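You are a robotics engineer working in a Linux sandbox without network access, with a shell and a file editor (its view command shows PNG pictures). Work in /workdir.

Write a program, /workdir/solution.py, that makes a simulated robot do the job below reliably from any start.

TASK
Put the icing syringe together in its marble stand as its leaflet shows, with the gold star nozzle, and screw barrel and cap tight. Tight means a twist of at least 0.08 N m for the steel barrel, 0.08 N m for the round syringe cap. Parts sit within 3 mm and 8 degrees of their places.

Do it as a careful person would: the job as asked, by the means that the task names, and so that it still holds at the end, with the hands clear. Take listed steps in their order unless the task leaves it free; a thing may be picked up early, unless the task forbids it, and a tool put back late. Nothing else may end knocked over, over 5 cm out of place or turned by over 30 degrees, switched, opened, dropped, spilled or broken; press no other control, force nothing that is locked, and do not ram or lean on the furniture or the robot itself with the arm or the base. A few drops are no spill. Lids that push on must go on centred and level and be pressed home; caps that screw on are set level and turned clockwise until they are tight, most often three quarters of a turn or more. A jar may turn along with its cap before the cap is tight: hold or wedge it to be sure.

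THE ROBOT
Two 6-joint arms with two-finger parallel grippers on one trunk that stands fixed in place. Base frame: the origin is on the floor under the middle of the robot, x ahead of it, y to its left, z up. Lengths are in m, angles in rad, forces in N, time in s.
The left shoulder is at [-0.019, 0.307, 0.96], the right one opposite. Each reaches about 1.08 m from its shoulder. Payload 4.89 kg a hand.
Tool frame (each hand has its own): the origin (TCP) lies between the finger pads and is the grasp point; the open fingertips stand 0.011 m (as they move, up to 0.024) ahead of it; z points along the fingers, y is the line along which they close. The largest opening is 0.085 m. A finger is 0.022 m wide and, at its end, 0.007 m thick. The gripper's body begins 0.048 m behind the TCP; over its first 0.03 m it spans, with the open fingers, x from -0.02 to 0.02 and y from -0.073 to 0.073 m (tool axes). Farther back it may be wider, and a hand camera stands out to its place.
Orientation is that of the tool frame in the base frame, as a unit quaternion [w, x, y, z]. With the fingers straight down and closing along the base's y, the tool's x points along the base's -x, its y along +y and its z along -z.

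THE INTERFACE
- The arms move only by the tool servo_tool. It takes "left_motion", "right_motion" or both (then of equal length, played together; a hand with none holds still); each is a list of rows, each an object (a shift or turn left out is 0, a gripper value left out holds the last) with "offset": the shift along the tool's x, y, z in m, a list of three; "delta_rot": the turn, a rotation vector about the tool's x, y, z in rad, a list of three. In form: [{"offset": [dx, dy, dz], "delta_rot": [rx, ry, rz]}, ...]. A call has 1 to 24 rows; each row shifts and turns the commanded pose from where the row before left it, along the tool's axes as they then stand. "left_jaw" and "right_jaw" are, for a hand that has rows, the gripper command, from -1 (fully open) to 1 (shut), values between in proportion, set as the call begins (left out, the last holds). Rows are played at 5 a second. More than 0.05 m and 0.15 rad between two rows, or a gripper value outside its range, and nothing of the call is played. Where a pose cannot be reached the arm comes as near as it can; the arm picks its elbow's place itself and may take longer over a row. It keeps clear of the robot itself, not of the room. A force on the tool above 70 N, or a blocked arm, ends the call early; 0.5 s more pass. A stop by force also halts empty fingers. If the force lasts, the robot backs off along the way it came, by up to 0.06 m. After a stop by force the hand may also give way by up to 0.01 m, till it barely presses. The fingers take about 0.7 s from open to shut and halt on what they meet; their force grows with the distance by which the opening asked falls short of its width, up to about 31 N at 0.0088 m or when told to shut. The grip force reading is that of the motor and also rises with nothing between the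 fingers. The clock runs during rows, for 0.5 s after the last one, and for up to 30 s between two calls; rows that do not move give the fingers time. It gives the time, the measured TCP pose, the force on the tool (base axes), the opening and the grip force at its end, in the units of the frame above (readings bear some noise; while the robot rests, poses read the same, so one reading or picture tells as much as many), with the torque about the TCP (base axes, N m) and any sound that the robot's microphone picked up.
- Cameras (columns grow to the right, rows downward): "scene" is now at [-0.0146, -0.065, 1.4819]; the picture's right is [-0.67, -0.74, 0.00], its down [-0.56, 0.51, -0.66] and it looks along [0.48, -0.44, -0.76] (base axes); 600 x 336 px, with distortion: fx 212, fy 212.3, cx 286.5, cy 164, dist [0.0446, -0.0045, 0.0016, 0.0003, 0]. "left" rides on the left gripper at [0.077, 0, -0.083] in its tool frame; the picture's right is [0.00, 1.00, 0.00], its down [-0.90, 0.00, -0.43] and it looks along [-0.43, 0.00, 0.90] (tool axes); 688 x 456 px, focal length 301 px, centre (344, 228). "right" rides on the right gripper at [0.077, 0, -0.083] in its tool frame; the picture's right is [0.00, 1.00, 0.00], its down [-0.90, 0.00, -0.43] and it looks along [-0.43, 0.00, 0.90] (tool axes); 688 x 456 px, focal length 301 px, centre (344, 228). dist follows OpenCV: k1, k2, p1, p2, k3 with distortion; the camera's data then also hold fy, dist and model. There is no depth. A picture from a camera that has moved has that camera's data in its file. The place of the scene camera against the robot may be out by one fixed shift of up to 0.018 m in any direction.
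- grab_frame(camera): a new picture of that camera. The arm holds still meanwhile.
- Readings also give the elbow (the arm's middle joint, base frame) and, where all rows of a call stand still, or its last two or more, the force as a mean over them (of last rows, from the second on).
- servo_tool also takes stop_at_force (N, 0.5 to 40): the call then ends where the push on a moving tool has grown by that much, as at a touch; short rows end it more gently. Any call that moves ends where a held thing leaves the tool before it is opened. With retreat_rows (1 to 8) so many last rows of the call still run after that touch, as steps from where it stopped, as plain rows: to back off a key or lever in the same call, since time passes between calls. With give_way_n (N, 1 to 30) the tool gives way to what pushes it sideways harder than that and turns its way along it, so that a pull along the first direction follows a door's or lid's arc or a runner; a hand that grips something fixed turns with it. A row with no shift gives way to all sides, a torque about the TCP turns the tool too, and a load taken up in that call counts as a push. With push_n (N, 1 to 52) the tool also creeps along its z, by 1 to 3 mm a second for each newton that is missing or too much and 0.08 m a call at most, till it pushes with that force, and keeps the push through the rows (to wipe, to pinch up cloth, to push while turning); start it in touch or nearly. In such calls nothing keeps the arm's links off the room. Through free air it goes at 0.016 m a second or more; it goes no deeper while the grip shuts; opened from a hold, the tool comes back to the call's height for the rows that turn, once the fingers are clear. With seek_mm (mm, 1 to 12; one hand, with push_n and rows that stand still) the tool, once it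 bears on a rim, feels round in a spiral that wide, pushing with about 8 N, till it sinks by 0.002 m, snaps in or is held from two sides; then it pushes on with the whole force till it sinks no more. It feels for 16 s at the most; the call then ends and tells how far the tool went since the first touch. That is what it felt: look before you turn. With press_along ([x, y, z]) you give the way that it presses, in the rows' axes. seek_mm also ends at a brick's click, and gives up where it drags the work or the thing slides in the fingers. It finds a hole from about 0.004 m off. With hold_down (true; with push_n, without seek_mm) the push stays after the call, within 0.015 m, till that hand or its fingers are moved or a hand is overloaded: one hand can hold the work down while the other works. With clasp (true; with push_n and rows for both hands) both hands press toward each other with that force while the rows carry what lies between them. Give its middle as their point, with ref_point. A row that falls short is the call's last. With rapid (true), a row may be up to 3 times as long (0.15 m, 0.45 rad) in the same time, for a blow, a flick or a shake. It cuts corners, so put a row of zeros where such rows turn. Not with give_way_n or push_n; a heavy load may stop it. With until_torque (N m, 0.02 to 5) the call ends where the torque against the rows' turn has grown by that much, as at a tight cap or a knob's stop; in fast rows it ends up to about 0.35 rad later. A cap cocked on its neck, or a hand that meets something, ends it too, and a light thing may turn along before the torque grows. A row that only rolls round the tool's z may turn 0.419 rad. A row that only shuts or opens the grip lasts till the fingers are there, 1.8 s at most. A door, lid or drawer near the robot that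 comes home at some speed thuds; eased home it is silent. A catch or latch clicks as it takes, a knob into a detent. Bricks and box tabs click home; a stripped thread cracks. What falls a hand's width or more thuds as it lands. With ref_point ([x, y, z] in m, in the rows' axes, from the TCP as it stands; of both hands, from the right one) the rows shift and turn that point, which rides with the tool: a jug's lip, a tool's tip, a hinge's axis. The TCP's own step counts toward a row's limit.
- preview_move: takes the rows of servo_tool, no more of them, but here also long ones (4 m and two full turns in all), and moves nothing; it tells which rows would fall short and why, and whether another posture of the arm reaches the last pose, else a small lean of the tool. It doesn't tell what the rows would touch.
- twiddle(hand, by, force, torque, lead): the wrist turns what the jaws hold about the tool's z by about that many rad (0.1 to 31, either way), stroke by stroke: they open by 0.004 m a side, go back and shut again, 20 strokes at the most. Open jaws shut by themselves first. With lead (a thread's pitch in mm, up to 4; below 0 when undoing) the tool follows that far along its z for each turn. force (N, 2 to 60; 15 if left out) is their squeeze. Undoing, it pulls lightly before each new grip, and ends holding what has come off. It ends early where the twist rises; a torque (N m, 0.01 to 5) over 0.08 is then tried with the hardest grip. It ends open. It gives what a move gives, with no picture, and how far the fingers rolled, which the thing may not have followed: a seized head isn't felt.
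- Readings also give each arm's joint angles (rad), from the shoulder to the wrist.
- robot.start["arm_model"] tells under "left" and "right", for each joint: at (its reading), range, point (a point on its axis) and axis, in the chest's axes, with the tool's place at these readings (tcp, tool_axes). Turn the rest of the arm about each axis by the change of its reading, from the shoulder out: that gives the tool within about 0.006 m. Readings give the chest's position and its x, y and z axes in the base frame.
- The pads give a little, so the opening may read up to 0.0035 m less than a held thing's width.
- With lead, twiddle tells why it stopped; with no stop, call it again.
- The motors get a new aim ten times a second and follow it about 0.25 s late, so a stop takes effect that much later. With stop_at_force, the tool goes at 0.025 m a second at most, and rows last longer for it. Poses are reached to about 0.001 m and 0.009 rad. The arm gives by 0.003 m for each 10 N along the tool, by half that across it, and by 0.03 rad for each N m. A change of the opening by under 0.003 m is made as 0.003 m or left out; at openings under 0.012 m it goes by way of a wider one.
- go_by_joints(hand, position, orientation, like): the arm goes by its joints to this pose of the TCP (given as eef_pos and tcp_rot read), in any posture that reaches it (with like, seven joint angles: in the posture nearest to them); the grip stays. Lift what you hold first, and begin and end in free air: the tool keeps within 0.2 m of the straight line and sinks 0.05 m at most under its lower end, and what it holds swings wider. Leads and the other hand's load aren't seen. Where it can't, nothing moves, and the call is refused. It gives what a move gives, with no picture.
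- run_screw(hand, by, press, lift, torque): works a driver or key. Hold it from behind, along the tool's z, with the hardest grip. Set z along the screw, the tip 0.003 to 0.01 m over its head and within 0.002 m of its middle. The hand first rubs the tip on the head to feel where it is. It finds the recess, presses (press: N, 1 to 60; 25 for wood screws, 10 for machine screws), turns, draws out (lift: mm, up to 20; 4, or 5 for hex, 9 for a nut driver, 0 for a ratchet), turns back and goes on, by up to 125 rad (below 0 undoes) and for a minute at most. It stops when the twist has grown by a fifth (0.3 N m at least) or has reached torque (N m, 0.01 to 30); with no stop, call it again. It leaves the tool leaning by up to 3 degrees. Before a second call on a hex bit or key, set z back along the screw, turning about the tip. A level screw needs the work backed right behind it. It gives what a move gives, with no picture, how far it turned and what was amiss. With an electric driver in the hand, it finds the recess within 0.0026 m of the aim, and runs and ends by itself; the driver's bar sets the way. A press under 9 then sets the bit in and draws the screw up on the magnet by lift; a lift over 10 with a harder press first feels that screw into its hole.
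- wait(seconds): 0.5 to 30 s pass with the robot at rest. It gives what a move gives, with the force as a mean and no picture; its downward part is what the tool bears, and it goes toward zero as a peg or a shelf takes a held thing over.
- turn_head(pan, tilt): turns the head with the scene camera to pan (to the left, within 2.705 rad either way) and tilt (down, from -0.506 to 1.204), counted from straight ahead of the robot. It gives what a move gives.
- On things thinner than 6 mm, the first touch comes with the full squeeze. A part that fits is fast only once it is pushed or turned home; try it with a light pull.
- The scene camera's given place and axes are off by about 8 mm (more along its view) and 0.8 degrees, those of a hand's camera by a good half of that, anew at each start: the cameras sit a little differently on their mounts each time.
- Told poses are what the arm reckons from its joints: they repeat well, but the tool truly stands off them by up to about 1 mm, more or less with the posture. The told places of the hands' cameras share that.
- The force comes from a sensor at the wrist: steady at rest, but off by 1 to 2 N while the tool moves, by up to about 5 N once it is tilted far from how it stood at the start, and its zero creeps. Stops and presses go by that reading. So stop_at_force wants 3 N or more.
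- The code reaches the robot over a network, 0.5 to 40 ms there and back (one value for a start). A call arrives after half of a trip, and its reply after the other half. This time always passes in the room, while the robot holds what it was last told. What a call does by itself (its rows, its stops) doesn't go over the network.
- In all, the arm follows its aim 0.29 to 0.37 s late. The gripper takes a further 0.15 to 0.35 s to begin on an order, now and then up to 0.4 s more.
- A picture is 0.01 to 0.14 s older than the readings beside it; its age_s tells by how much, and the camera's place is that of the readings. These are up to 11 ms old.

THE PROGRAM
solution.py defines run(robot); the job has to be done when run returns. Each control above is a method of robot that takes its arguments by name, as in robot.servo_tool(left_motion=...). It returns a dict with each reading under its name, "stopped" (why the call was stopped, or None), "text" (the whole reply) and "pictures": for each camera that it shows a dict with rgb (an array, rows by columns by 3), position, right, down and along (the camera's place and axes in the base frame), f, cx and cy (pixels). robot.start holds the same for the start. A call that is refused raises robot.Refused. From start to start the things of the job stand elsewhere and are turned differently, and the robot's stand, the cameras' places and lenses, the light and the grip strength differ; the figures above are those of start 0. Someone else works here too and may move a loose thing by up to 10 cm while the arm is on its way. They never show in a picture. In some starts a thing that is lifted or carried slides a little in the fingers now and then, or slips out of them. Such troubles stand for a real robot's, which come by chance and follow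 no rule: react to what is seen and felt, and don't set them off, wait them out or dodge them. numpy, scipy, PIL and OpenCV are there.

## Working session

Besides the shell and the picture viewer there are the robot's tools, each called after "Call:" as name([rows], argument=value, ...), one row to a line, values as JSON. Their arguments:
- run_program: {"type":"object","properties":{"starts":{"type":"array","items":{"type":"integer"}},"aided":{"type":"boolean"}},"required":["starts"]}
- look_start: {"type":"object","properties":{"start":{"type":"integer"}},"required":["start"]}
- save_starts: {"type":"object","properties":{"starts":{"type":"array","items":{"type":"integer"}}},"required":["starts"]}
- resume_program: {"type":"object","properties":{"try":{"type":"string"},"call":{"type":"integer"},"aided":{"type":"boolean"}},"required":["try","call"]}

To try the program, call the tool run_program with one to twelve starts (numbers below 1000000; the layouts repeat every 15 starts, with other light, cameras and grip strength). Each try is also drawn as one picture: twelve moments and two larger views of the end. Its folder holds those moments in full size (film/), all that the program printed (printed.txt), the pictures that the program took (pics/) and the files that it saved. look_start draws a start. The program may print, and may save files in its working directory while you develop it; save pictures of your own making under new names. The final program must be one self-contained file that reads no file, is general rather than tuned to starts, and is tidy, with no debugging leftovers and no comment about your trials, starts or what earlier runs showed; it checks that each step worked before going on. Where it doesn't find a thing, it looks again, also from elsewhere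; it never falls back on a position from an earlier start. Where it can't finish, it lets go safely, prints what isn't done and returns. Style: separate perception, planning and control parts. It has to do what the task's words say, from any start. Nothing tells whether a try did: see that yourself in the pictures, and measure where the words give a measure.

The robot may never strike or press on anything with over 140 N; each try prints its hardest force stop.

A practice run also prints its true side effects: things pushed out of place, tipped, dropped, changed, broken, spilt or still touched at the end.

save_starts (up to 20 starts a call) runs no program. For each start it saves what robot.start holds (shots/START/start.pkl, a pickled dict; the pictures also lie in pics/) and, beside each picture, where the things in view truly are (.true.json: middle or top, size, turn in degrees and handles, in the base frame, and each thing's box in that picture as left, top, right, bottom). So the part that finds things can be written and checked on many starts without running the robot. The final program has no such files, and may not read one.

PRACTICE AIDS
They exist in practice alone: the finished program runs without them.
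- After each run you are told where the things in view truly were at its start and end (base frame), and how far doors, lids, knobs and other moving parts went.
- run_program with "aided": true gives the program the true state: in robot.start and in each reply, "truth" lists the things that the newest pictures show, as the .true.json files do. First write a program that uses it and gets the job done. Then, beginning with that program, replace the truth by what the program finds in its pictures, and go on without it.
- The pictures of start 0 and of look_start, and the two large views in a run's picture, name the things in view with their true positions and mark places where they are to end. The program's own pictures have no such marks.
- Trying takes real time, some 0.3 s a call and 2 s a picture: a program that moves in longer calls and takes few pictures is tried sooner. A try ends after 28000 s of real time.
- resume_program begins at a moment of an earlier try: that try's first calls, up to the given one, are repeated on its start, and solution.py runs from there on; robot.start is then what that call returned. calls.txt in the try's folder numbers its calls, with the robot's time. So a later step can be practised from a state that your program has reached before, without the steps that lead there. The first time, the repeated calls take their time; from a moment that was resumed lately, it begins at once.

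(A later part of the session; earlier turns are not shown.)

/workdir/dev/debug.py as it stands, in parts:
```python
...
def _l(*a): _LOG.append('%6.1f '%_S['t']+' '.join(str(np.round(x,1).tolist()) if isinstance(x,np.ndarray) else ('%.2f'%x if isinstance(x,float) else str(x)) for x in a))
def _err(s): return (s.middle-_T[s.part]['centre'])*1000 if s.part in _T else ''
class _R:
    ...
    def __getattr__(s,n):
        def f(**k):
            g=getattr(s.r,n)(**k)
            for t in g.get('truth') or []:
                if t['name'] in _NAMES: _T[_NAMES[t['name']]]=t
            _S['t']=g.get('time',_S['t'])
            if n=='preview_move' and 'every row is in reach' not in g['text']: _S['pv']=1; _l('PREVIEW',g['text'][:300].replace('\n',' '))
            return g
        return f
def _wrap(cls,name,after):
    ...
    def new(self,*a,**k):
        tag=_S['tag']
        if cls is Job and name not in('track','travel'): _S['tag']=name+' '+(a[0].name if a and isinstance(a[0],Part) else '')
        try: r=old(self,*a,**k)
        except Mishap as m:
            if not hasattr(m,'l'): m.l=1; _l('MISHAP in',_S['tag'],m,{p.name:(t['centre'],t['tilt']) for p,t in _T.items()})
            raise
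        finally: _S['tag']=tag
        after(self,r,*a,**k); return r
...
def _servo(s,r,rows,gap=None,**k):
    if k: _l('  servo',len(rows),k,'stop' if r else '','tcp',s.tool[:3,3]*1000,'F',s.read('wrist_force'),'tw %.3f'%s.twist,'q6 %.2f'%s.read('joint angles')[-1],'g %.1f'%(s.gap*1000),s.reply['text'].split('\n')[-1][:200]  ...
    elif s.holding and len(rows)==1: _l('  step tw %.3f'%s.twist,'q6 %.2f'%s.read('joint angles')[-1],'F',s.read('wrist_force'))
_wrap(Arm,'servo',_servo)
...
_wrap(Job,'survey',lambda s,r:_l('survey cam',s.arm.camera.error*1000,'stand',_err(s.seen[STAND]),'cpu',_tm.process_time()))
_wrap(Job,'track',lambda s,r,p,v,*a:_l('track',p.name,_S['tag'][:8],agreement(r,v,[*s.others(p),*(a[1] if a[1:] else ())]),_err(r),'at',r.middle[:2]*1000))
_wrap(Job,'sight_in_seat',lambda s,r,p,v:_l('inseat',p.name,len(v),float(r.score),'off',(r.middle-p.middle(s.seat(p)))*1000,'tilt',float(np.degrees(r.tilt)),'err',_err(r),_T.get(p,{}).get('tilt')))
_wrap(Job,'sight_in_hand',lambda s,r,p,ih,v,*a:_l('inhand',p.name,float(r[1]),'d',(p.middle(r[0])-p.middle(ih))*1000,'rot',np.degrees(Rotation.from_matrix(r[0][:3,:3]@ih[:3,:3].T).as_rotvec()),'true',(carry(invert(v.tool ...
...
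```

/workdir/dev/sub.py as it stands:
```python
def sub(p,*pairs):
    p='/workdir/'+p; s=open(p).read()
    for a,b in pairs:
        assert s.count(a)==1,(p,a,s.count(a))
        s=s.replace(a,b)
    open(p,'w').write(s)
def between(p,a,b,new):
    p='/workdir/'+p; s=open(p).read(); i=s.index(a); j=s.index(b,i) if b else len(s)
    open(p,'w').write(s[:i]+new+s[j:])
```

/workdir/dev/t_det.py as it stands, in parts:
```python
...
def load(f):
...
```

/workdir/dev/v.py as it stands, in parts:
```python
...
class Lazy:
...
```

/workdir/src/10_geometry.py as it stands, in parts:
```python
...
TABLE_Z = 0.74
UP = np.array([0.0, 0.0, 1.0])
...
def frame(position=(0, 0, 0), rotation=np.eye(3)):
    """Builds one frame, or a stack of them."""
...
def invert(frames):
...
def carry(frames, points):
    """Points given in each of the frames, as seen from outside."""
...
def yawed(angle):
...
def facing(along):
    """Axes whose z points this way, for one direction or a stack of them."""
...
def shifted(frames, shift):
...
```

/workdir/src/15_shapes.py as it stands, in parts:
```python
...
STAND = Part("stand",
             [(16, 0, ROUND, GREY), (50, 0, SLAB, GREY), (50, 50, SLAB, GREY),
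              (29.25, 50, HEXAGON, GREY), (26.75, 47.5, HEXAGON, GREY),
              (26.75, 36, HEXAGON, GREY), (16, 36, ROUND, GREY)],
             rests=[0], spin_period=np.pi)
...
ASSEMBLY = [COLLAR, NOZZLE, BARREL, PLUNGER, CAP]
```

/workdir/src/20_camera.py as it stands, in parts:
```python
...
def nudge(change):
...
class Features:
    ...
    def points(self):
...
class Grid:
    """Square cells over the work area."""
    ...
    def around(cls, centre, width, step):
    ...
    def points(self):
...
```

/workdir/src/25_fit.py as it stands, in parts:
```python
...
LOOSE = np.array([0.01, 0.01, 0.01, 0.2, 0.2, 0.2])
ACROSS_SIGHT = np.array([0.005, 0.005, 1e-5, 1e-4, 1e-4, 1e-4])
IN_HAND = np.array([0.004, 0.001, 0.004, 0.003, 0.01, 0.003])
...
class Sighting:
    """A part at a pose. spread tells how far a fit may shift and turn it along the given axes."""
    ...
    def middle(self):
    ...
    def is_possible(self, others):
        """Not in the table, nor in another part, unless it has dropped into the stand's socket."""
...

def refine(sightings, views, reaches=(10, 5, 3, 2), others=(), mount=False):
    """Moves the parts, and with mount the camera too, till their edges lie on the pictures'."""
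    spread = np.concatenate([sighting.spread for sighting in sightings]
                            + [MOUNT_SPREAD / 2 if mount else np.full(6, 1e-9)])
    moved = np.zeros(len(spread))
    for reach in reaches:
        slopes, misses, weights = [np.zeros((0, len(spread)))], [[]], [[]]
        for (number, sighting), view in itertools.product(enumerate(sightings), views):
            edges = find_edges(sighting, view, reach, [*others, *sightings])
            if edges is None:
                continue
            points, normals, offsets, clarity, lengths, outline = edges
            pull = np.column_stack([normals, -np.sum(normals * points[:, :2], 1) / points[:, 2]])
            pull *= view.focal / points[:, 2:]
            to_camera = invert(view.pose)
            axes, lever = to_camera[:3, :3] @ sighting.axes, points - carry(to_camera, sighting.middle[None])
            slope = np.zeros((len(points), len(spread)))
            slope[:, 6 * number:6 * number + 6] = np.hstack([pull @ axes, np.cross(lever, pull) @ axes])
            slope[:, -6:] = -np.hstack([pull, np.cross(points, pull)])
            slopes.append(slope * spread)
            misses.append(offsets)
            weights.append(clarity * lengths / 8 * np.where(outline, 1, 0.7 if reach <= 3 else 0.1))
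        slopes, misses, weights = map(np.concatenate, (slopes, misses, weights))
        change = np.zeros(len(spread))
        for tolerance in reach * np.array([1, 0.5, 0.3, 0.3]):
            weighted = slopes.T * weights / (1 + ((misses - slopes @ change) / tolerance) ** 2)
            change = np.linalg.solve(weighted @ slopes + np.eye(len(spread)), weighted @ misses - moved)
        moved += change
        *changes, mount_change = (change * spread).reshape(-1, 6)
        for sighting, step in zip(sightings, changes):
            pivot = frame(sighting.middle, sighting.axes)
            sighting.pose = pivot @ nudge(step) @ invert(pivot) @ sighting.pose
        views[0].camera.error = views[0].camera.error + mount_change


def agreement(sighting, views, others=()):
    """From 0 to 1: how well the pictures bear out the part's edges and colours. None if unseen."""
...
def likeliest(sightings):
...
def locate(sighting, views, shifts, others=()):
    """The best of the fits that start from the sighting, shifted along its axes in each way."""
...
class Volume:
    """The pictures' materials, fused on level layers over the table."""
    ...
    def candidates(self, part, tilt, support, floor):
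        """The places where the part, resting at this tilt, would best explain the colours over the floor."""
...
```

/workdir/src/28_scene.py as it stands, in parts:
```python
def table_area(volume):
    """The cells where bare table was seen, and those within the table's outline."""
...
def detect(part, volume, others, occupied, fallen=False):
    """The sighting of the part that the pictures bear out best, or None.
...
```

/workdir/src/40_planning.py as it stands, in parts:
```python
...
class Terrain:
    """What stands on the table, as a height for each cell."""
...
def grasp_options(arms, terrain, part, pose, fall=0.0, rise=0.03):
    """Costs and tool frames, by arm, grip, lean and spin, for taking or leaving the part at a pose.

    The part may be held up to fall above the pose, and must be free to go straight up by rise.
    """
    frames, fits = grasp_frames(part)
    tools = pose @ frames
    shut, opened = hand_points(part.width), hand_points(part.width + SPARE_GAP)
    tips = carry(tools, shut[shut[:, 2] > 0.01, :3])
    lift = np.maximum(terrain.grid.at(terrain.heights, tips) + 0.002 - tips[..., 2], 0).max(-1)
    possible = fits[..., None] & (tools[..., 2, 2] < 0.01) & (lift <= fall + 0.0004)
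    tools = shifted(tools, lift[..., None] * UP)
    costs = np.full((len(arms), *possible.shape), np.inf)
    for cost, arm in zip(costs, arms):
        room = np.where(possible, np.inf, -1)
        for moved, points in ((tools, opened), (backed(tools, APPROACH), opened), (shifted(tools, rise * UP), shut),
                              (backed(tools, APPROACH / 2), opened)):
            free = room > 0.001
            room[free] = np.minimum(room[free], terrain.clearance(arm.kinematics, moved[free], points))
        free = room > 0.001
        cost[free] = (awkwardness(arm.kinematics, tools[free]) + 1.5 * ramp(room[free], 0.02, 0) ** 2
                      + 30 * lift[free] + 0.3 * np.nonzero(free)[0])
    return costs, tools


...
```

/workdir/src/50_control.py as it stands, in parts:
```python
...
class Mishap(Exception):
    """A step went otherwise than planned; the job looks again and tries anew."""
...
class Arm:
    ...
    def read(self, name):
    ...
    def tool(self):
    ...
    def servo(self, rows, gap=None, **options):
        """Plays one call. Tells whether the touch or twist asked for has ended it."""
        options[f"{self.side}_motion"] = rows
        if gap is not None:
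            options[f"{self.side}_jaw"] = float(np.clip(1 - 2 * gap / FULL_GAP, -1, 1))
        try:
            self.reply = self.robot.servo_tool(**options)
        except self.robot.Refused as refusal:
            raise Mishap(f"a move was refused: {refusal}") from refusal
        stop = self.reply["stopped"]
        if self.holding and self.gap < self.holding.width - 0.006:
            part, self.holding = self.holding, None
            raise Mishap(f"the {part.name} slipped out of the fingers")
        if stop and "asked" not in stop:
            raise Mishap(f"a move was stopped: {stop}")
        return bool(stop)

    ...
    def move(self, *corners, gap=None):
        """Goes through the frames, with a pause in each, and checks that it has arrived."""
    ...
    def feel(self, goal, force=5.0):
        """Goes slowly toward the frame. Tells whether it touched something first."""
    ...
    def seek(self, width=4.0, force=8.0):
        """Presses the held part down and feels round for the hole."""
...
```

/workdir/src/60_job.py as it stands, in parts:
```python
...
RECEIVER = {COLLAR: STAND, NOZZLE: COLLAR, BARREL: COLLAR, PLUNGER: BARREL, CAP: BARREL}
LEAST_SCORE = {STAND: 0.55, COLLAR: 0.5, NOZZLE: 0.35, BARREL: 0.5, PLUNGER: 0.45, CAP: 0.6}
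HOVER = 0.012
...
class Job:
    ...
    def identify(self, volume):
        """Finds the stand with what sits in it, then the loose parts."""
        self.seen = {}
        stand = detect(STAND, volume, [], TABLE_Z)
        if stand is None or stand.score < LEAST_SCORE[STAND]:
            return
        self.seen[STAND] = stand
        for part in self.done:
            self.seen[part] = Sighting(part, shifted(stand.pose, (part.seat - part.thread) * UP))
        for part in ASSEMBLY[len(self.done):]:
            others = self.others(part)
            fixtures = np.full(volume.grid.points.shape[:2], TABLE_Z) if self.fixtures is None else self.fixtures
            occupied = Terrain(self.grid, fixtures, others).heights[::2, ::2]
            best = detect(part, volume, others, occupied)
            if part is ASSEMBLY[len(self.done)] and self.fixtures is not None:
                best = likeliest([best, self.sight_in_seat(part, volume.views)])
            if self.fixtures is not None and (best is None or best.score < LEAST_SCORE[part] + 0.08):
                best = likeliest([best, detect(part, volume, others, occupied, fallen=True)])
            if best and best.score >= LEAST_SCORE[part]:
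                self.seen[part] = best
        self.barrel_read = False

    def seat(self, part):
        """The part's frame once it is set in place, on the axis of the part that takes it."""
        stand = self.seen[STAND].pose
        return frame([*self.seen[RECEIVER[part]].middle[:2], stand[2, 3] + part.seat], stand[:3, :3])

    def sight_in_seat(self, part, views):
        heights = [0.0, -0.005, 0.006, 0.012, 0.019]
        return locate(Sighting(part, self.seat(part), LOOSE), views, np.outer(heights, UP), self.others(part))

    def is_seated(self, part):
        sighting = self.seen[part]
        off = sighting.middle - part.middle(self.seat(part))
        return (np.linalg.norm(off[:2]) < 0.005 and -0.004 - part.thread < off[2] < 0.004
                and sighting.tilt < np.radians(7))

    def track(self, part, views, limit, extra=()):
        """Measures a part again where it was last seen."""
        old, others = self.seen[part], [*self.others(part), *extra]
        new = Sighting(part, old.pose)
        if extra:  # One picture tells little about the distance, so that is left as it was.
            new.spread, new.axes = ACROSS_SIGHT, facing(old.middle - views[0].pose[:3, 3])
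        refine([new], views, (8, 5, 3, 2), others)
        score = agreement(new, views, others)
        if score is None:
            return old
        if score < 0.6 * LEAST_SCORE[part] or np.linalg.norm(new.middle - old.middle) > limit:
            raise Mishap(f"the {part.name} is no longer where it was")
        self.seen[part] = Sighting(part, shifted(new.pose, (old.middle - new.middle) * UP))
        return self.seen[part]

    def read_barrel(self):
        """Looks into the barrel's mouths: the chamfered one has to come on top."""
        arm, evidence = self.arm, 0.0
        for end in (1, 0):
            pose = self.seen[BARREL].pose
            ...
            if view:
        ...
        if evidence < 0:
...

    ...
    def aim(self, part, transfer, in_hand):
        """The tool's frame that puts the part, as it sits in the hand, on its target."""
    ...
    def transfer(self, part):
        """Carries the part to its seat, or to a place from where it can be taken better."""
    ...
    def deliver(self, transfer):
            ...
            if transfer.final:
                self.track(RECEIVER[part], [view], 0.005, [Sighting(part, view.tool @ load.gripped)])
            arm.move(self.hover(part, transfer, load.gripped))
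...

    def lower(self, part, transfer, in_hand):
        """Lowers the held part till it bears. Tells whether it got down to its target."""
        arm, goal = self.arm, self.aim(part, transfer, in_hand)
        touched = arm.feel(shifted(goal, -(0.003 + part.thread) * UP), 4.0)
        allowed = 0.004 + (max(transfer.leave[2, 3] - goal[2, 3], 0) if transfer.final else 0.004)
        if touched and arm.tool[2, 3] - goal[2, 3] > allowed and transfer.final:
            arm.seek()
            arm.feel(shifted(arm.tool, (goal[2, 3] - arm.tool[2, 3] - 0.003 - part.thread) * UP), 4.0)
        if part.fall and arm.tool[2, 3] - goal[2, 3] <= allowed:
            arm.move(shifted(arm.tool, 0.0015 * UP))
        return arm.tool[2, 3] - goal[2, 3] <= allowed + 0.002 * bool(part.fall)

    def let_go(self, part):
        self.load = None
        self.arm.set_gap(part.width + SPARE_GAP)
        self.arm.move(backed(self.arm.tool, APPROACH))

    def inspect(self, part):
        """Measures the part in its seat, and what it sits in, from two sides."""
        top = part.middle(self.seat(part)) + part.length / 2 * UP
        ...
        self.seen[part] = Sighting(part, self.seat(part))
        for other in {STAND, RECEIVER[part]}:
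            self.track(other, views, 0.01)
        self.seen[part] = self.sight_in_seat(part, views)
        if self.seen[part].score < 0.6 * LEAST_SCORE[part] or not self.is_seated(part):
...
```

```bash
cd /workdir && python3 - <<'E'
exec(open('dev/sub.py').read())
# rigid groups in refine
sub('src/25_fit.py',
('''def refine(sightings, views, reaches=(10, 5, 3, 2), others=(), mount=False):
    """Moves the parts, and with mount the camera too, till their edges lie on the pictures'."""
    spread = np.concatenate([sighting.spread for sighting in sightings]
''','''def refine(sightings, views, reaches=(10, 5, 3, 2), others=(), mount=False, rigid=False):
    """Moves the parts, and with mount the camera too, till their edges lie on the pictures'.

    With rigid, all the parts move as the first one does.
    """
    leaders = [0 if rigid else number for number in range(len(sightings))]
    spread = np.concatenate([sighting.spread for sighting in sightings]
'''),
("for (number, sighting), view in itertools.product(enumerate(sightings), views):","for (number, sighting), view in itertools.product(zip(leaders, sightings), views):"),
("""            to_camera = invert(view.pose)
            axes, lever = to_camera[:3, :3] @ sighting.axes, points - carry(to_camera, sighting.middle[None])
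""","""            pivot = invert(view.pose) @ pivots[number]
            axes, lever = pivot[:3, :3], points - pivot[:3, 3]
"""),
("        slopes, misses, weights = [np.zeros((0, len(spread)))], [[]], [[]]\n","        pivots = [frame(sighting.middle, sighting.axes) for sighting in sightings]\n        slopes, misses, weights = [np.zeros((0, len(spread)))], [[]], [[]]\n"),
("""        for sighting, step in zip(sightings, changes):
            pivot = frame(sighting.middle, sighting.axes)
            sighting.pose = pivot @ nudge(step) @ invert(pivot) @ sighting.pose
""","""        for number, sighting in zip(leaders, sightings):
            sighting.pose = pivots[number] @ nudge(changes[number]) @ invert(pivots[number]) @ sighting.pose
"""),
("ACROSS_SIGHT = ","SEATED = np.array([0.002, 0.002, 0.003, 1e-4, 1e-4, 0.05])\nACROSS_SIGHT = "))
between('src/60_job.py','    def sight_in_seat(','    def is_seated','''    def sight_in_seat(self, part, views):
        """The part standing straight in its seat, unless it fits clearly better askew or perched on it."""
        seat, others = self.seat(part), self.others(part)
        straight = locate(Sighting(part, seat, SEATED), views, np.outer([0, -part.thread], UP), others)
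        askew = locate(Sighting(part, seat, LOOSE), views, np.outer([0, 0.006, 0.012, 0.019], UP), others)
        return askew if askew.score > straight.score + 0.15 else straight

''')
between('src/60_job.py','    def track(','    def read_barrel','''    def track(self, part, views, limit):
        """Measures a loose part again where it was last seen."""
        old, others = self.seen[part], self.others(part)
        new = Sighting(part, old.pose)
        refine([new], views, (8, 5, 3, 2), others)
        score = agreement(new, views, others)
        if score is not None:
            if score < 0.6 * LEAST_SCORE[part] or np.linalg.norm(new.middle - old.middle) > limit:
                raise Mishap(f"the {part.name} is no longer where it was")
            self.seen[part] = new
        return self.seen[part]

    def track_assembly(self, views, limit, held=()):
        """Measures the stand again, as one body with what is assembled in it."""
        group = [Sighting(part, self.seen[part].pose) for part in [*self.done[::-1], STAND]]
        others = [sighting for part, sighting in self.seen.items() if part not in [STAND, *self.done, *(
            sighting.part for sighting in held)]] + [*held]
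        if len(views) == 1:  # One picture tells little about the distance, so that is left as it was.
            group[0].spread, group[0].axes = ACROSS_SIGHT, facing(group[0].middle - views[0].pose[:3, 3])
        refine(group, views, (8, 5, 3, 2), others, rigid=True)
        scores = [score for sighting in group if (score := agreement(sighting, views, others + group)) is not None]
        shift = group[0].middle - self.seen[group[0].part].middle
        if np.linalg.norm(shift) > limit or (scores and np.mean(scores) < 0.35):
            raise Mishap("the stand is no longer where it was")
        for sighting in group:
            self.seen[sighting.part] = Sighting(sighting.part, shifted(sighting.pose, -shift * UP))

''')
sub('src/60_job.py',
("self.track(RECEIVER[part], [view], 0.005, [Sighting(part, view.tool @ load.gripped)])","self.track_assembly([view], 0.005, [Sighting(part, view.tool @ load.gripped)])"),
("""        for other in {STAND, RECEIVER[part]}:
            self.track(other, views, 0.01)
""","        self.track_assembly(views, 0.01)\n"),
("Measures the part in its seat, and what it sits in, from two sides.","Measures the assembly, and the part in its seat, from two sides."),
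("""        self.seen = {}
        stand = detect(STAND, volume, [], TABLE_Z)
        if stand is None or stand.score < LEAST_SCORE[STAND]:
            return
        self.seen[STAND] = stand
        for part in self.done:
            self.seen[part] = Sighting(part, shifted(stand.pose, (part.seat - part.thread) * UP))
""","""        self.seen = {part: self.seen[part] for part in [STAND, *self.done] if part in self.seen}
        if not self.seen or not self.stand_is_there(volume.views):
            stand = detect(STAND, volume, [], TABLE_Z)
            if stand is None or stand.score < LEAST_SCORE[STAND]:
                self.seen = {}
                return
            self.seen = {part: Sighting(part, shifted(stand.pose, (part.seat - part.thread) * UP))
                         for part in [STAND, *self.done]}
"""),
("    def seat(self, part):",'''    def stand_is_there(self, views):
        try:
            self.track_assembly(views, 0.01)
        except Mishap:
            return False
        return (agreement(self.seen[STAND], views, self.others(STAND)) or 0.0) > LEAST_SCORE[STAND]

    def seat(self, part):'''),
("STAND: 0.55,","STAND: 0.5,"))
between('src/60_job.py','    def lower(','    def let_go','''    def lower(self, part, transfer, in_hand):
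        """Lowers the held part till it bears or may be left to slide in. Tells whether it got so far."""
        arm, goal = self.arm, self.aim(part, transfer, in_hand)
        if transfer.final and part.fall:  # The fingers stay just above the rim, so that they can open.
            goal[2, 3], beyond = max(goal[2, 3], transfer.leave[2, 3]), 0.0
        else:
            beyond = 0.003 + part.thread
        short = lambda: arm.tool[2, 3] - goal[2, 3]
        touched = arm.feel(shifted(goal, -beyond * UP), 4.0)
        if touched and transfer.final and short() > 0.004:
            arm.seek()
            touched = arm.feel(shifted(arm.tool, -(short() + beyond) * UP), 4.0)
        arrived = short() <= (0.004 if transfer.final else 0.008)
        if touched and arrived and not beyond:
            arm.move(shifted(arm.tool, 0.002 * UP))
        return arrived

''')
sub('src/50_control.py',('if stop and "asked" not in stop:','if stop and "asked" not in stop and "seek_mm" not in options:'))
sub('src/40_planning.py',
("    tools = pose @ frames\n","""    if not part.spin_period:
        pose = pose @ frame(rotation=yawed(-np.arctan2(pose[2, 0], pose[2, 1] + 1e-3)))
    tools = pose @ frames
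"""),
("    tips = carry(tools, shut[shut[:, 2] > 0.01, :3])\n","    tips = carry(tools, np.concatenate([points[points[:, 2] > 0.01, :3] for points in (shut, opened)]))\n"))
sub('dev/debug.py',
("agreement(r,v,[*s.others(p),*(a[1] if a[1:] else ())])","agreement(r,v,s.others(p))"),
("_wrap(Job,'sight_in_seat'","_wrap(Job,'track_assembly',lambda s,r,v,lim,held=():_l('assembly',_S['tag'][:12],*[x for p in [STAND,*s.done] for x in('|',p.name[-3:],agreement(s.seen[p],v,[q for q in s.others(p) if q.part not in [h.part for h in held]]+list(held)),_err(s.seen[p]))]))\n_wrap(Job,'sight_in_seat'"),
("name not in('track','travel')","name not in('track','travel','track_assembly')"),
("s.reply['text'].split('\\n')[-1][:200] if 'seek_mm' in k else ''","str(s.reply['stopped'])[30:90] if 'seek_mm' in k else ''"),
("_l('  servo',len(rows),k,","_l('  servo',len(rows),'+'.join(q[:5] for q in k),"),
("_l('PREVIEW',g['text'][:300].replace('\\n',' '))","_l('PREVIEW',_S['tag'],g['text'][g['text'].find('('):][:90].replace('\\n',' '))"))
E
cat > dev/t_id.py <<'E'
# true score and best false score per part, on the first survey of each run
__name__='x'
exec(open('dev/v.py').read())
for f in sorted(sum([glob.glob('runs/%s*/views.pkl'%a) for a in sys.argv[1:]],[])):
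    L=Lazy(f,final=True); I=[i for i,v in enumerate(L.raw) if v['tag']=='survey ' and v['gap']>.08][:8]; I=[i for i in I if i<I[0]+8]
    V=[L[i] for i in I]; T=V[-1].truth; 
    if len(T)<6: print(f,'truth lacks',len(T)); 
    grid=Grid.around(np.mean([t['centre'] for t in T.values()],0),1.3,.005); vol=Volume(V,grid); O=[]; out=[]
    for p in [STAND]+ASSEMBLY:
        if p not in T: continue
        occ=Terrain(grid,np.full((260,260),TABLE_Z),O).heights[::2,::2]; floor=np.where(table_area(vol)[1],occ,np.inf); good=[];bad=[0]
        for tilt in p.rests:
            for s in vol.candidates(p,tilt,TABLE_Z,floor):
                refine([s],V,others=O)
                if s.is_possible(O):
                    s.score=agreement(s,V,O) or 0
                    ok=np.linalg.norm(s.middle-T[p]['centre'])<.006 and abs(tilt-T[p]['tilt'])<20
                    good.append(s) if ok else bad.append(s.score)
        b=likeliest(good); out.append('%s %.2f/%.2f'%(p.name[-3:],b.score if b else 0,max(bad)))
        if b: O.append(b)
    print(f[5:-10],len(V),' '.join(out),flush=True)
E
./build.sh debug; python3 dev/t_id.py 014 015
```

```text
1727 solution.py
014_start5 8 and 0.88/0.00 lar 0.87/0.70 zle 0.49/0.30 rel 0.74/0.37 ger 0.78/0.19 cap 0.96/0.60
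015_start30 8 and 0.89/0.23 lar 0.91/0.74 zle 0.50/0.32 rel 0.82/0.39 ger 0.84/0.15 cap 0.94/0.63
015_start31 8 and 0.86/0.31 lar 0.91/0.73 zle 0.51/0.38 rel 0.70/0.45 ger 0.84/0.00 cap 0.94/0.64
015_start32 8 and 0.81/0.21 lar 0.87/0.74 zle 0.46/0.34 rel 0.66/0.39 ger 0.71/0.24 cap 0.87/0.59
015_start33 8 and 0.82/0.00 lar 0.89/0.70 zle 0.44/0.27 rel 0.68/0.37 ger 0.73/0.16 cap 0.91/0.62
015_start34 8 and 0.87/0.24 lar 0.91/0.76 zle 0.55/0.38 rel 0.81/0.44 ger 0.76/0.00 cap 0.95/0.64
015_start36 8 and 0.88/0.29 lar 0.92/0.76 zle 0.54/0.40 rel 0.73/0.38 ger 0.76/0.19 cap 0.93/0.64
```

```bash
cd /workdir && ls && wc -l src/*.py solution.py && cat build.sh && cat dev/lg.sh
```

```text
build.sh
dev
pics
runs
shots
solution.py
src
start0
   163 src/10_geometry.py
   129 src/15_shapes.py
   201 src/20_camera.py
   236 src/25_fit.py
    97 src/28_scene.py
   204 src/40_planning.py
   146 src/50_control.py
   490 src/60_job.py
  1727 solution.py
  3393 total
#!/bin/bash
cd /workdir; cat src/*.py > solution.py; for f in "$@"; do cat dev/$f.py >> solution.py; done; python3 -c "import ast;ast.parse(open('solution.py').read())" && wc -l solution.py
#!/bin/bash
# brief log of runs matching $1
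for d in /workdir/runs/$1*/; do echo "== $d"; grep -E "${2:-MISHAP|SCREWED|END|no way|barrel dir|lower False}" $d/log.txt | sed "s/{'stand.*//" | cut -c1-${3:-170}; done
```

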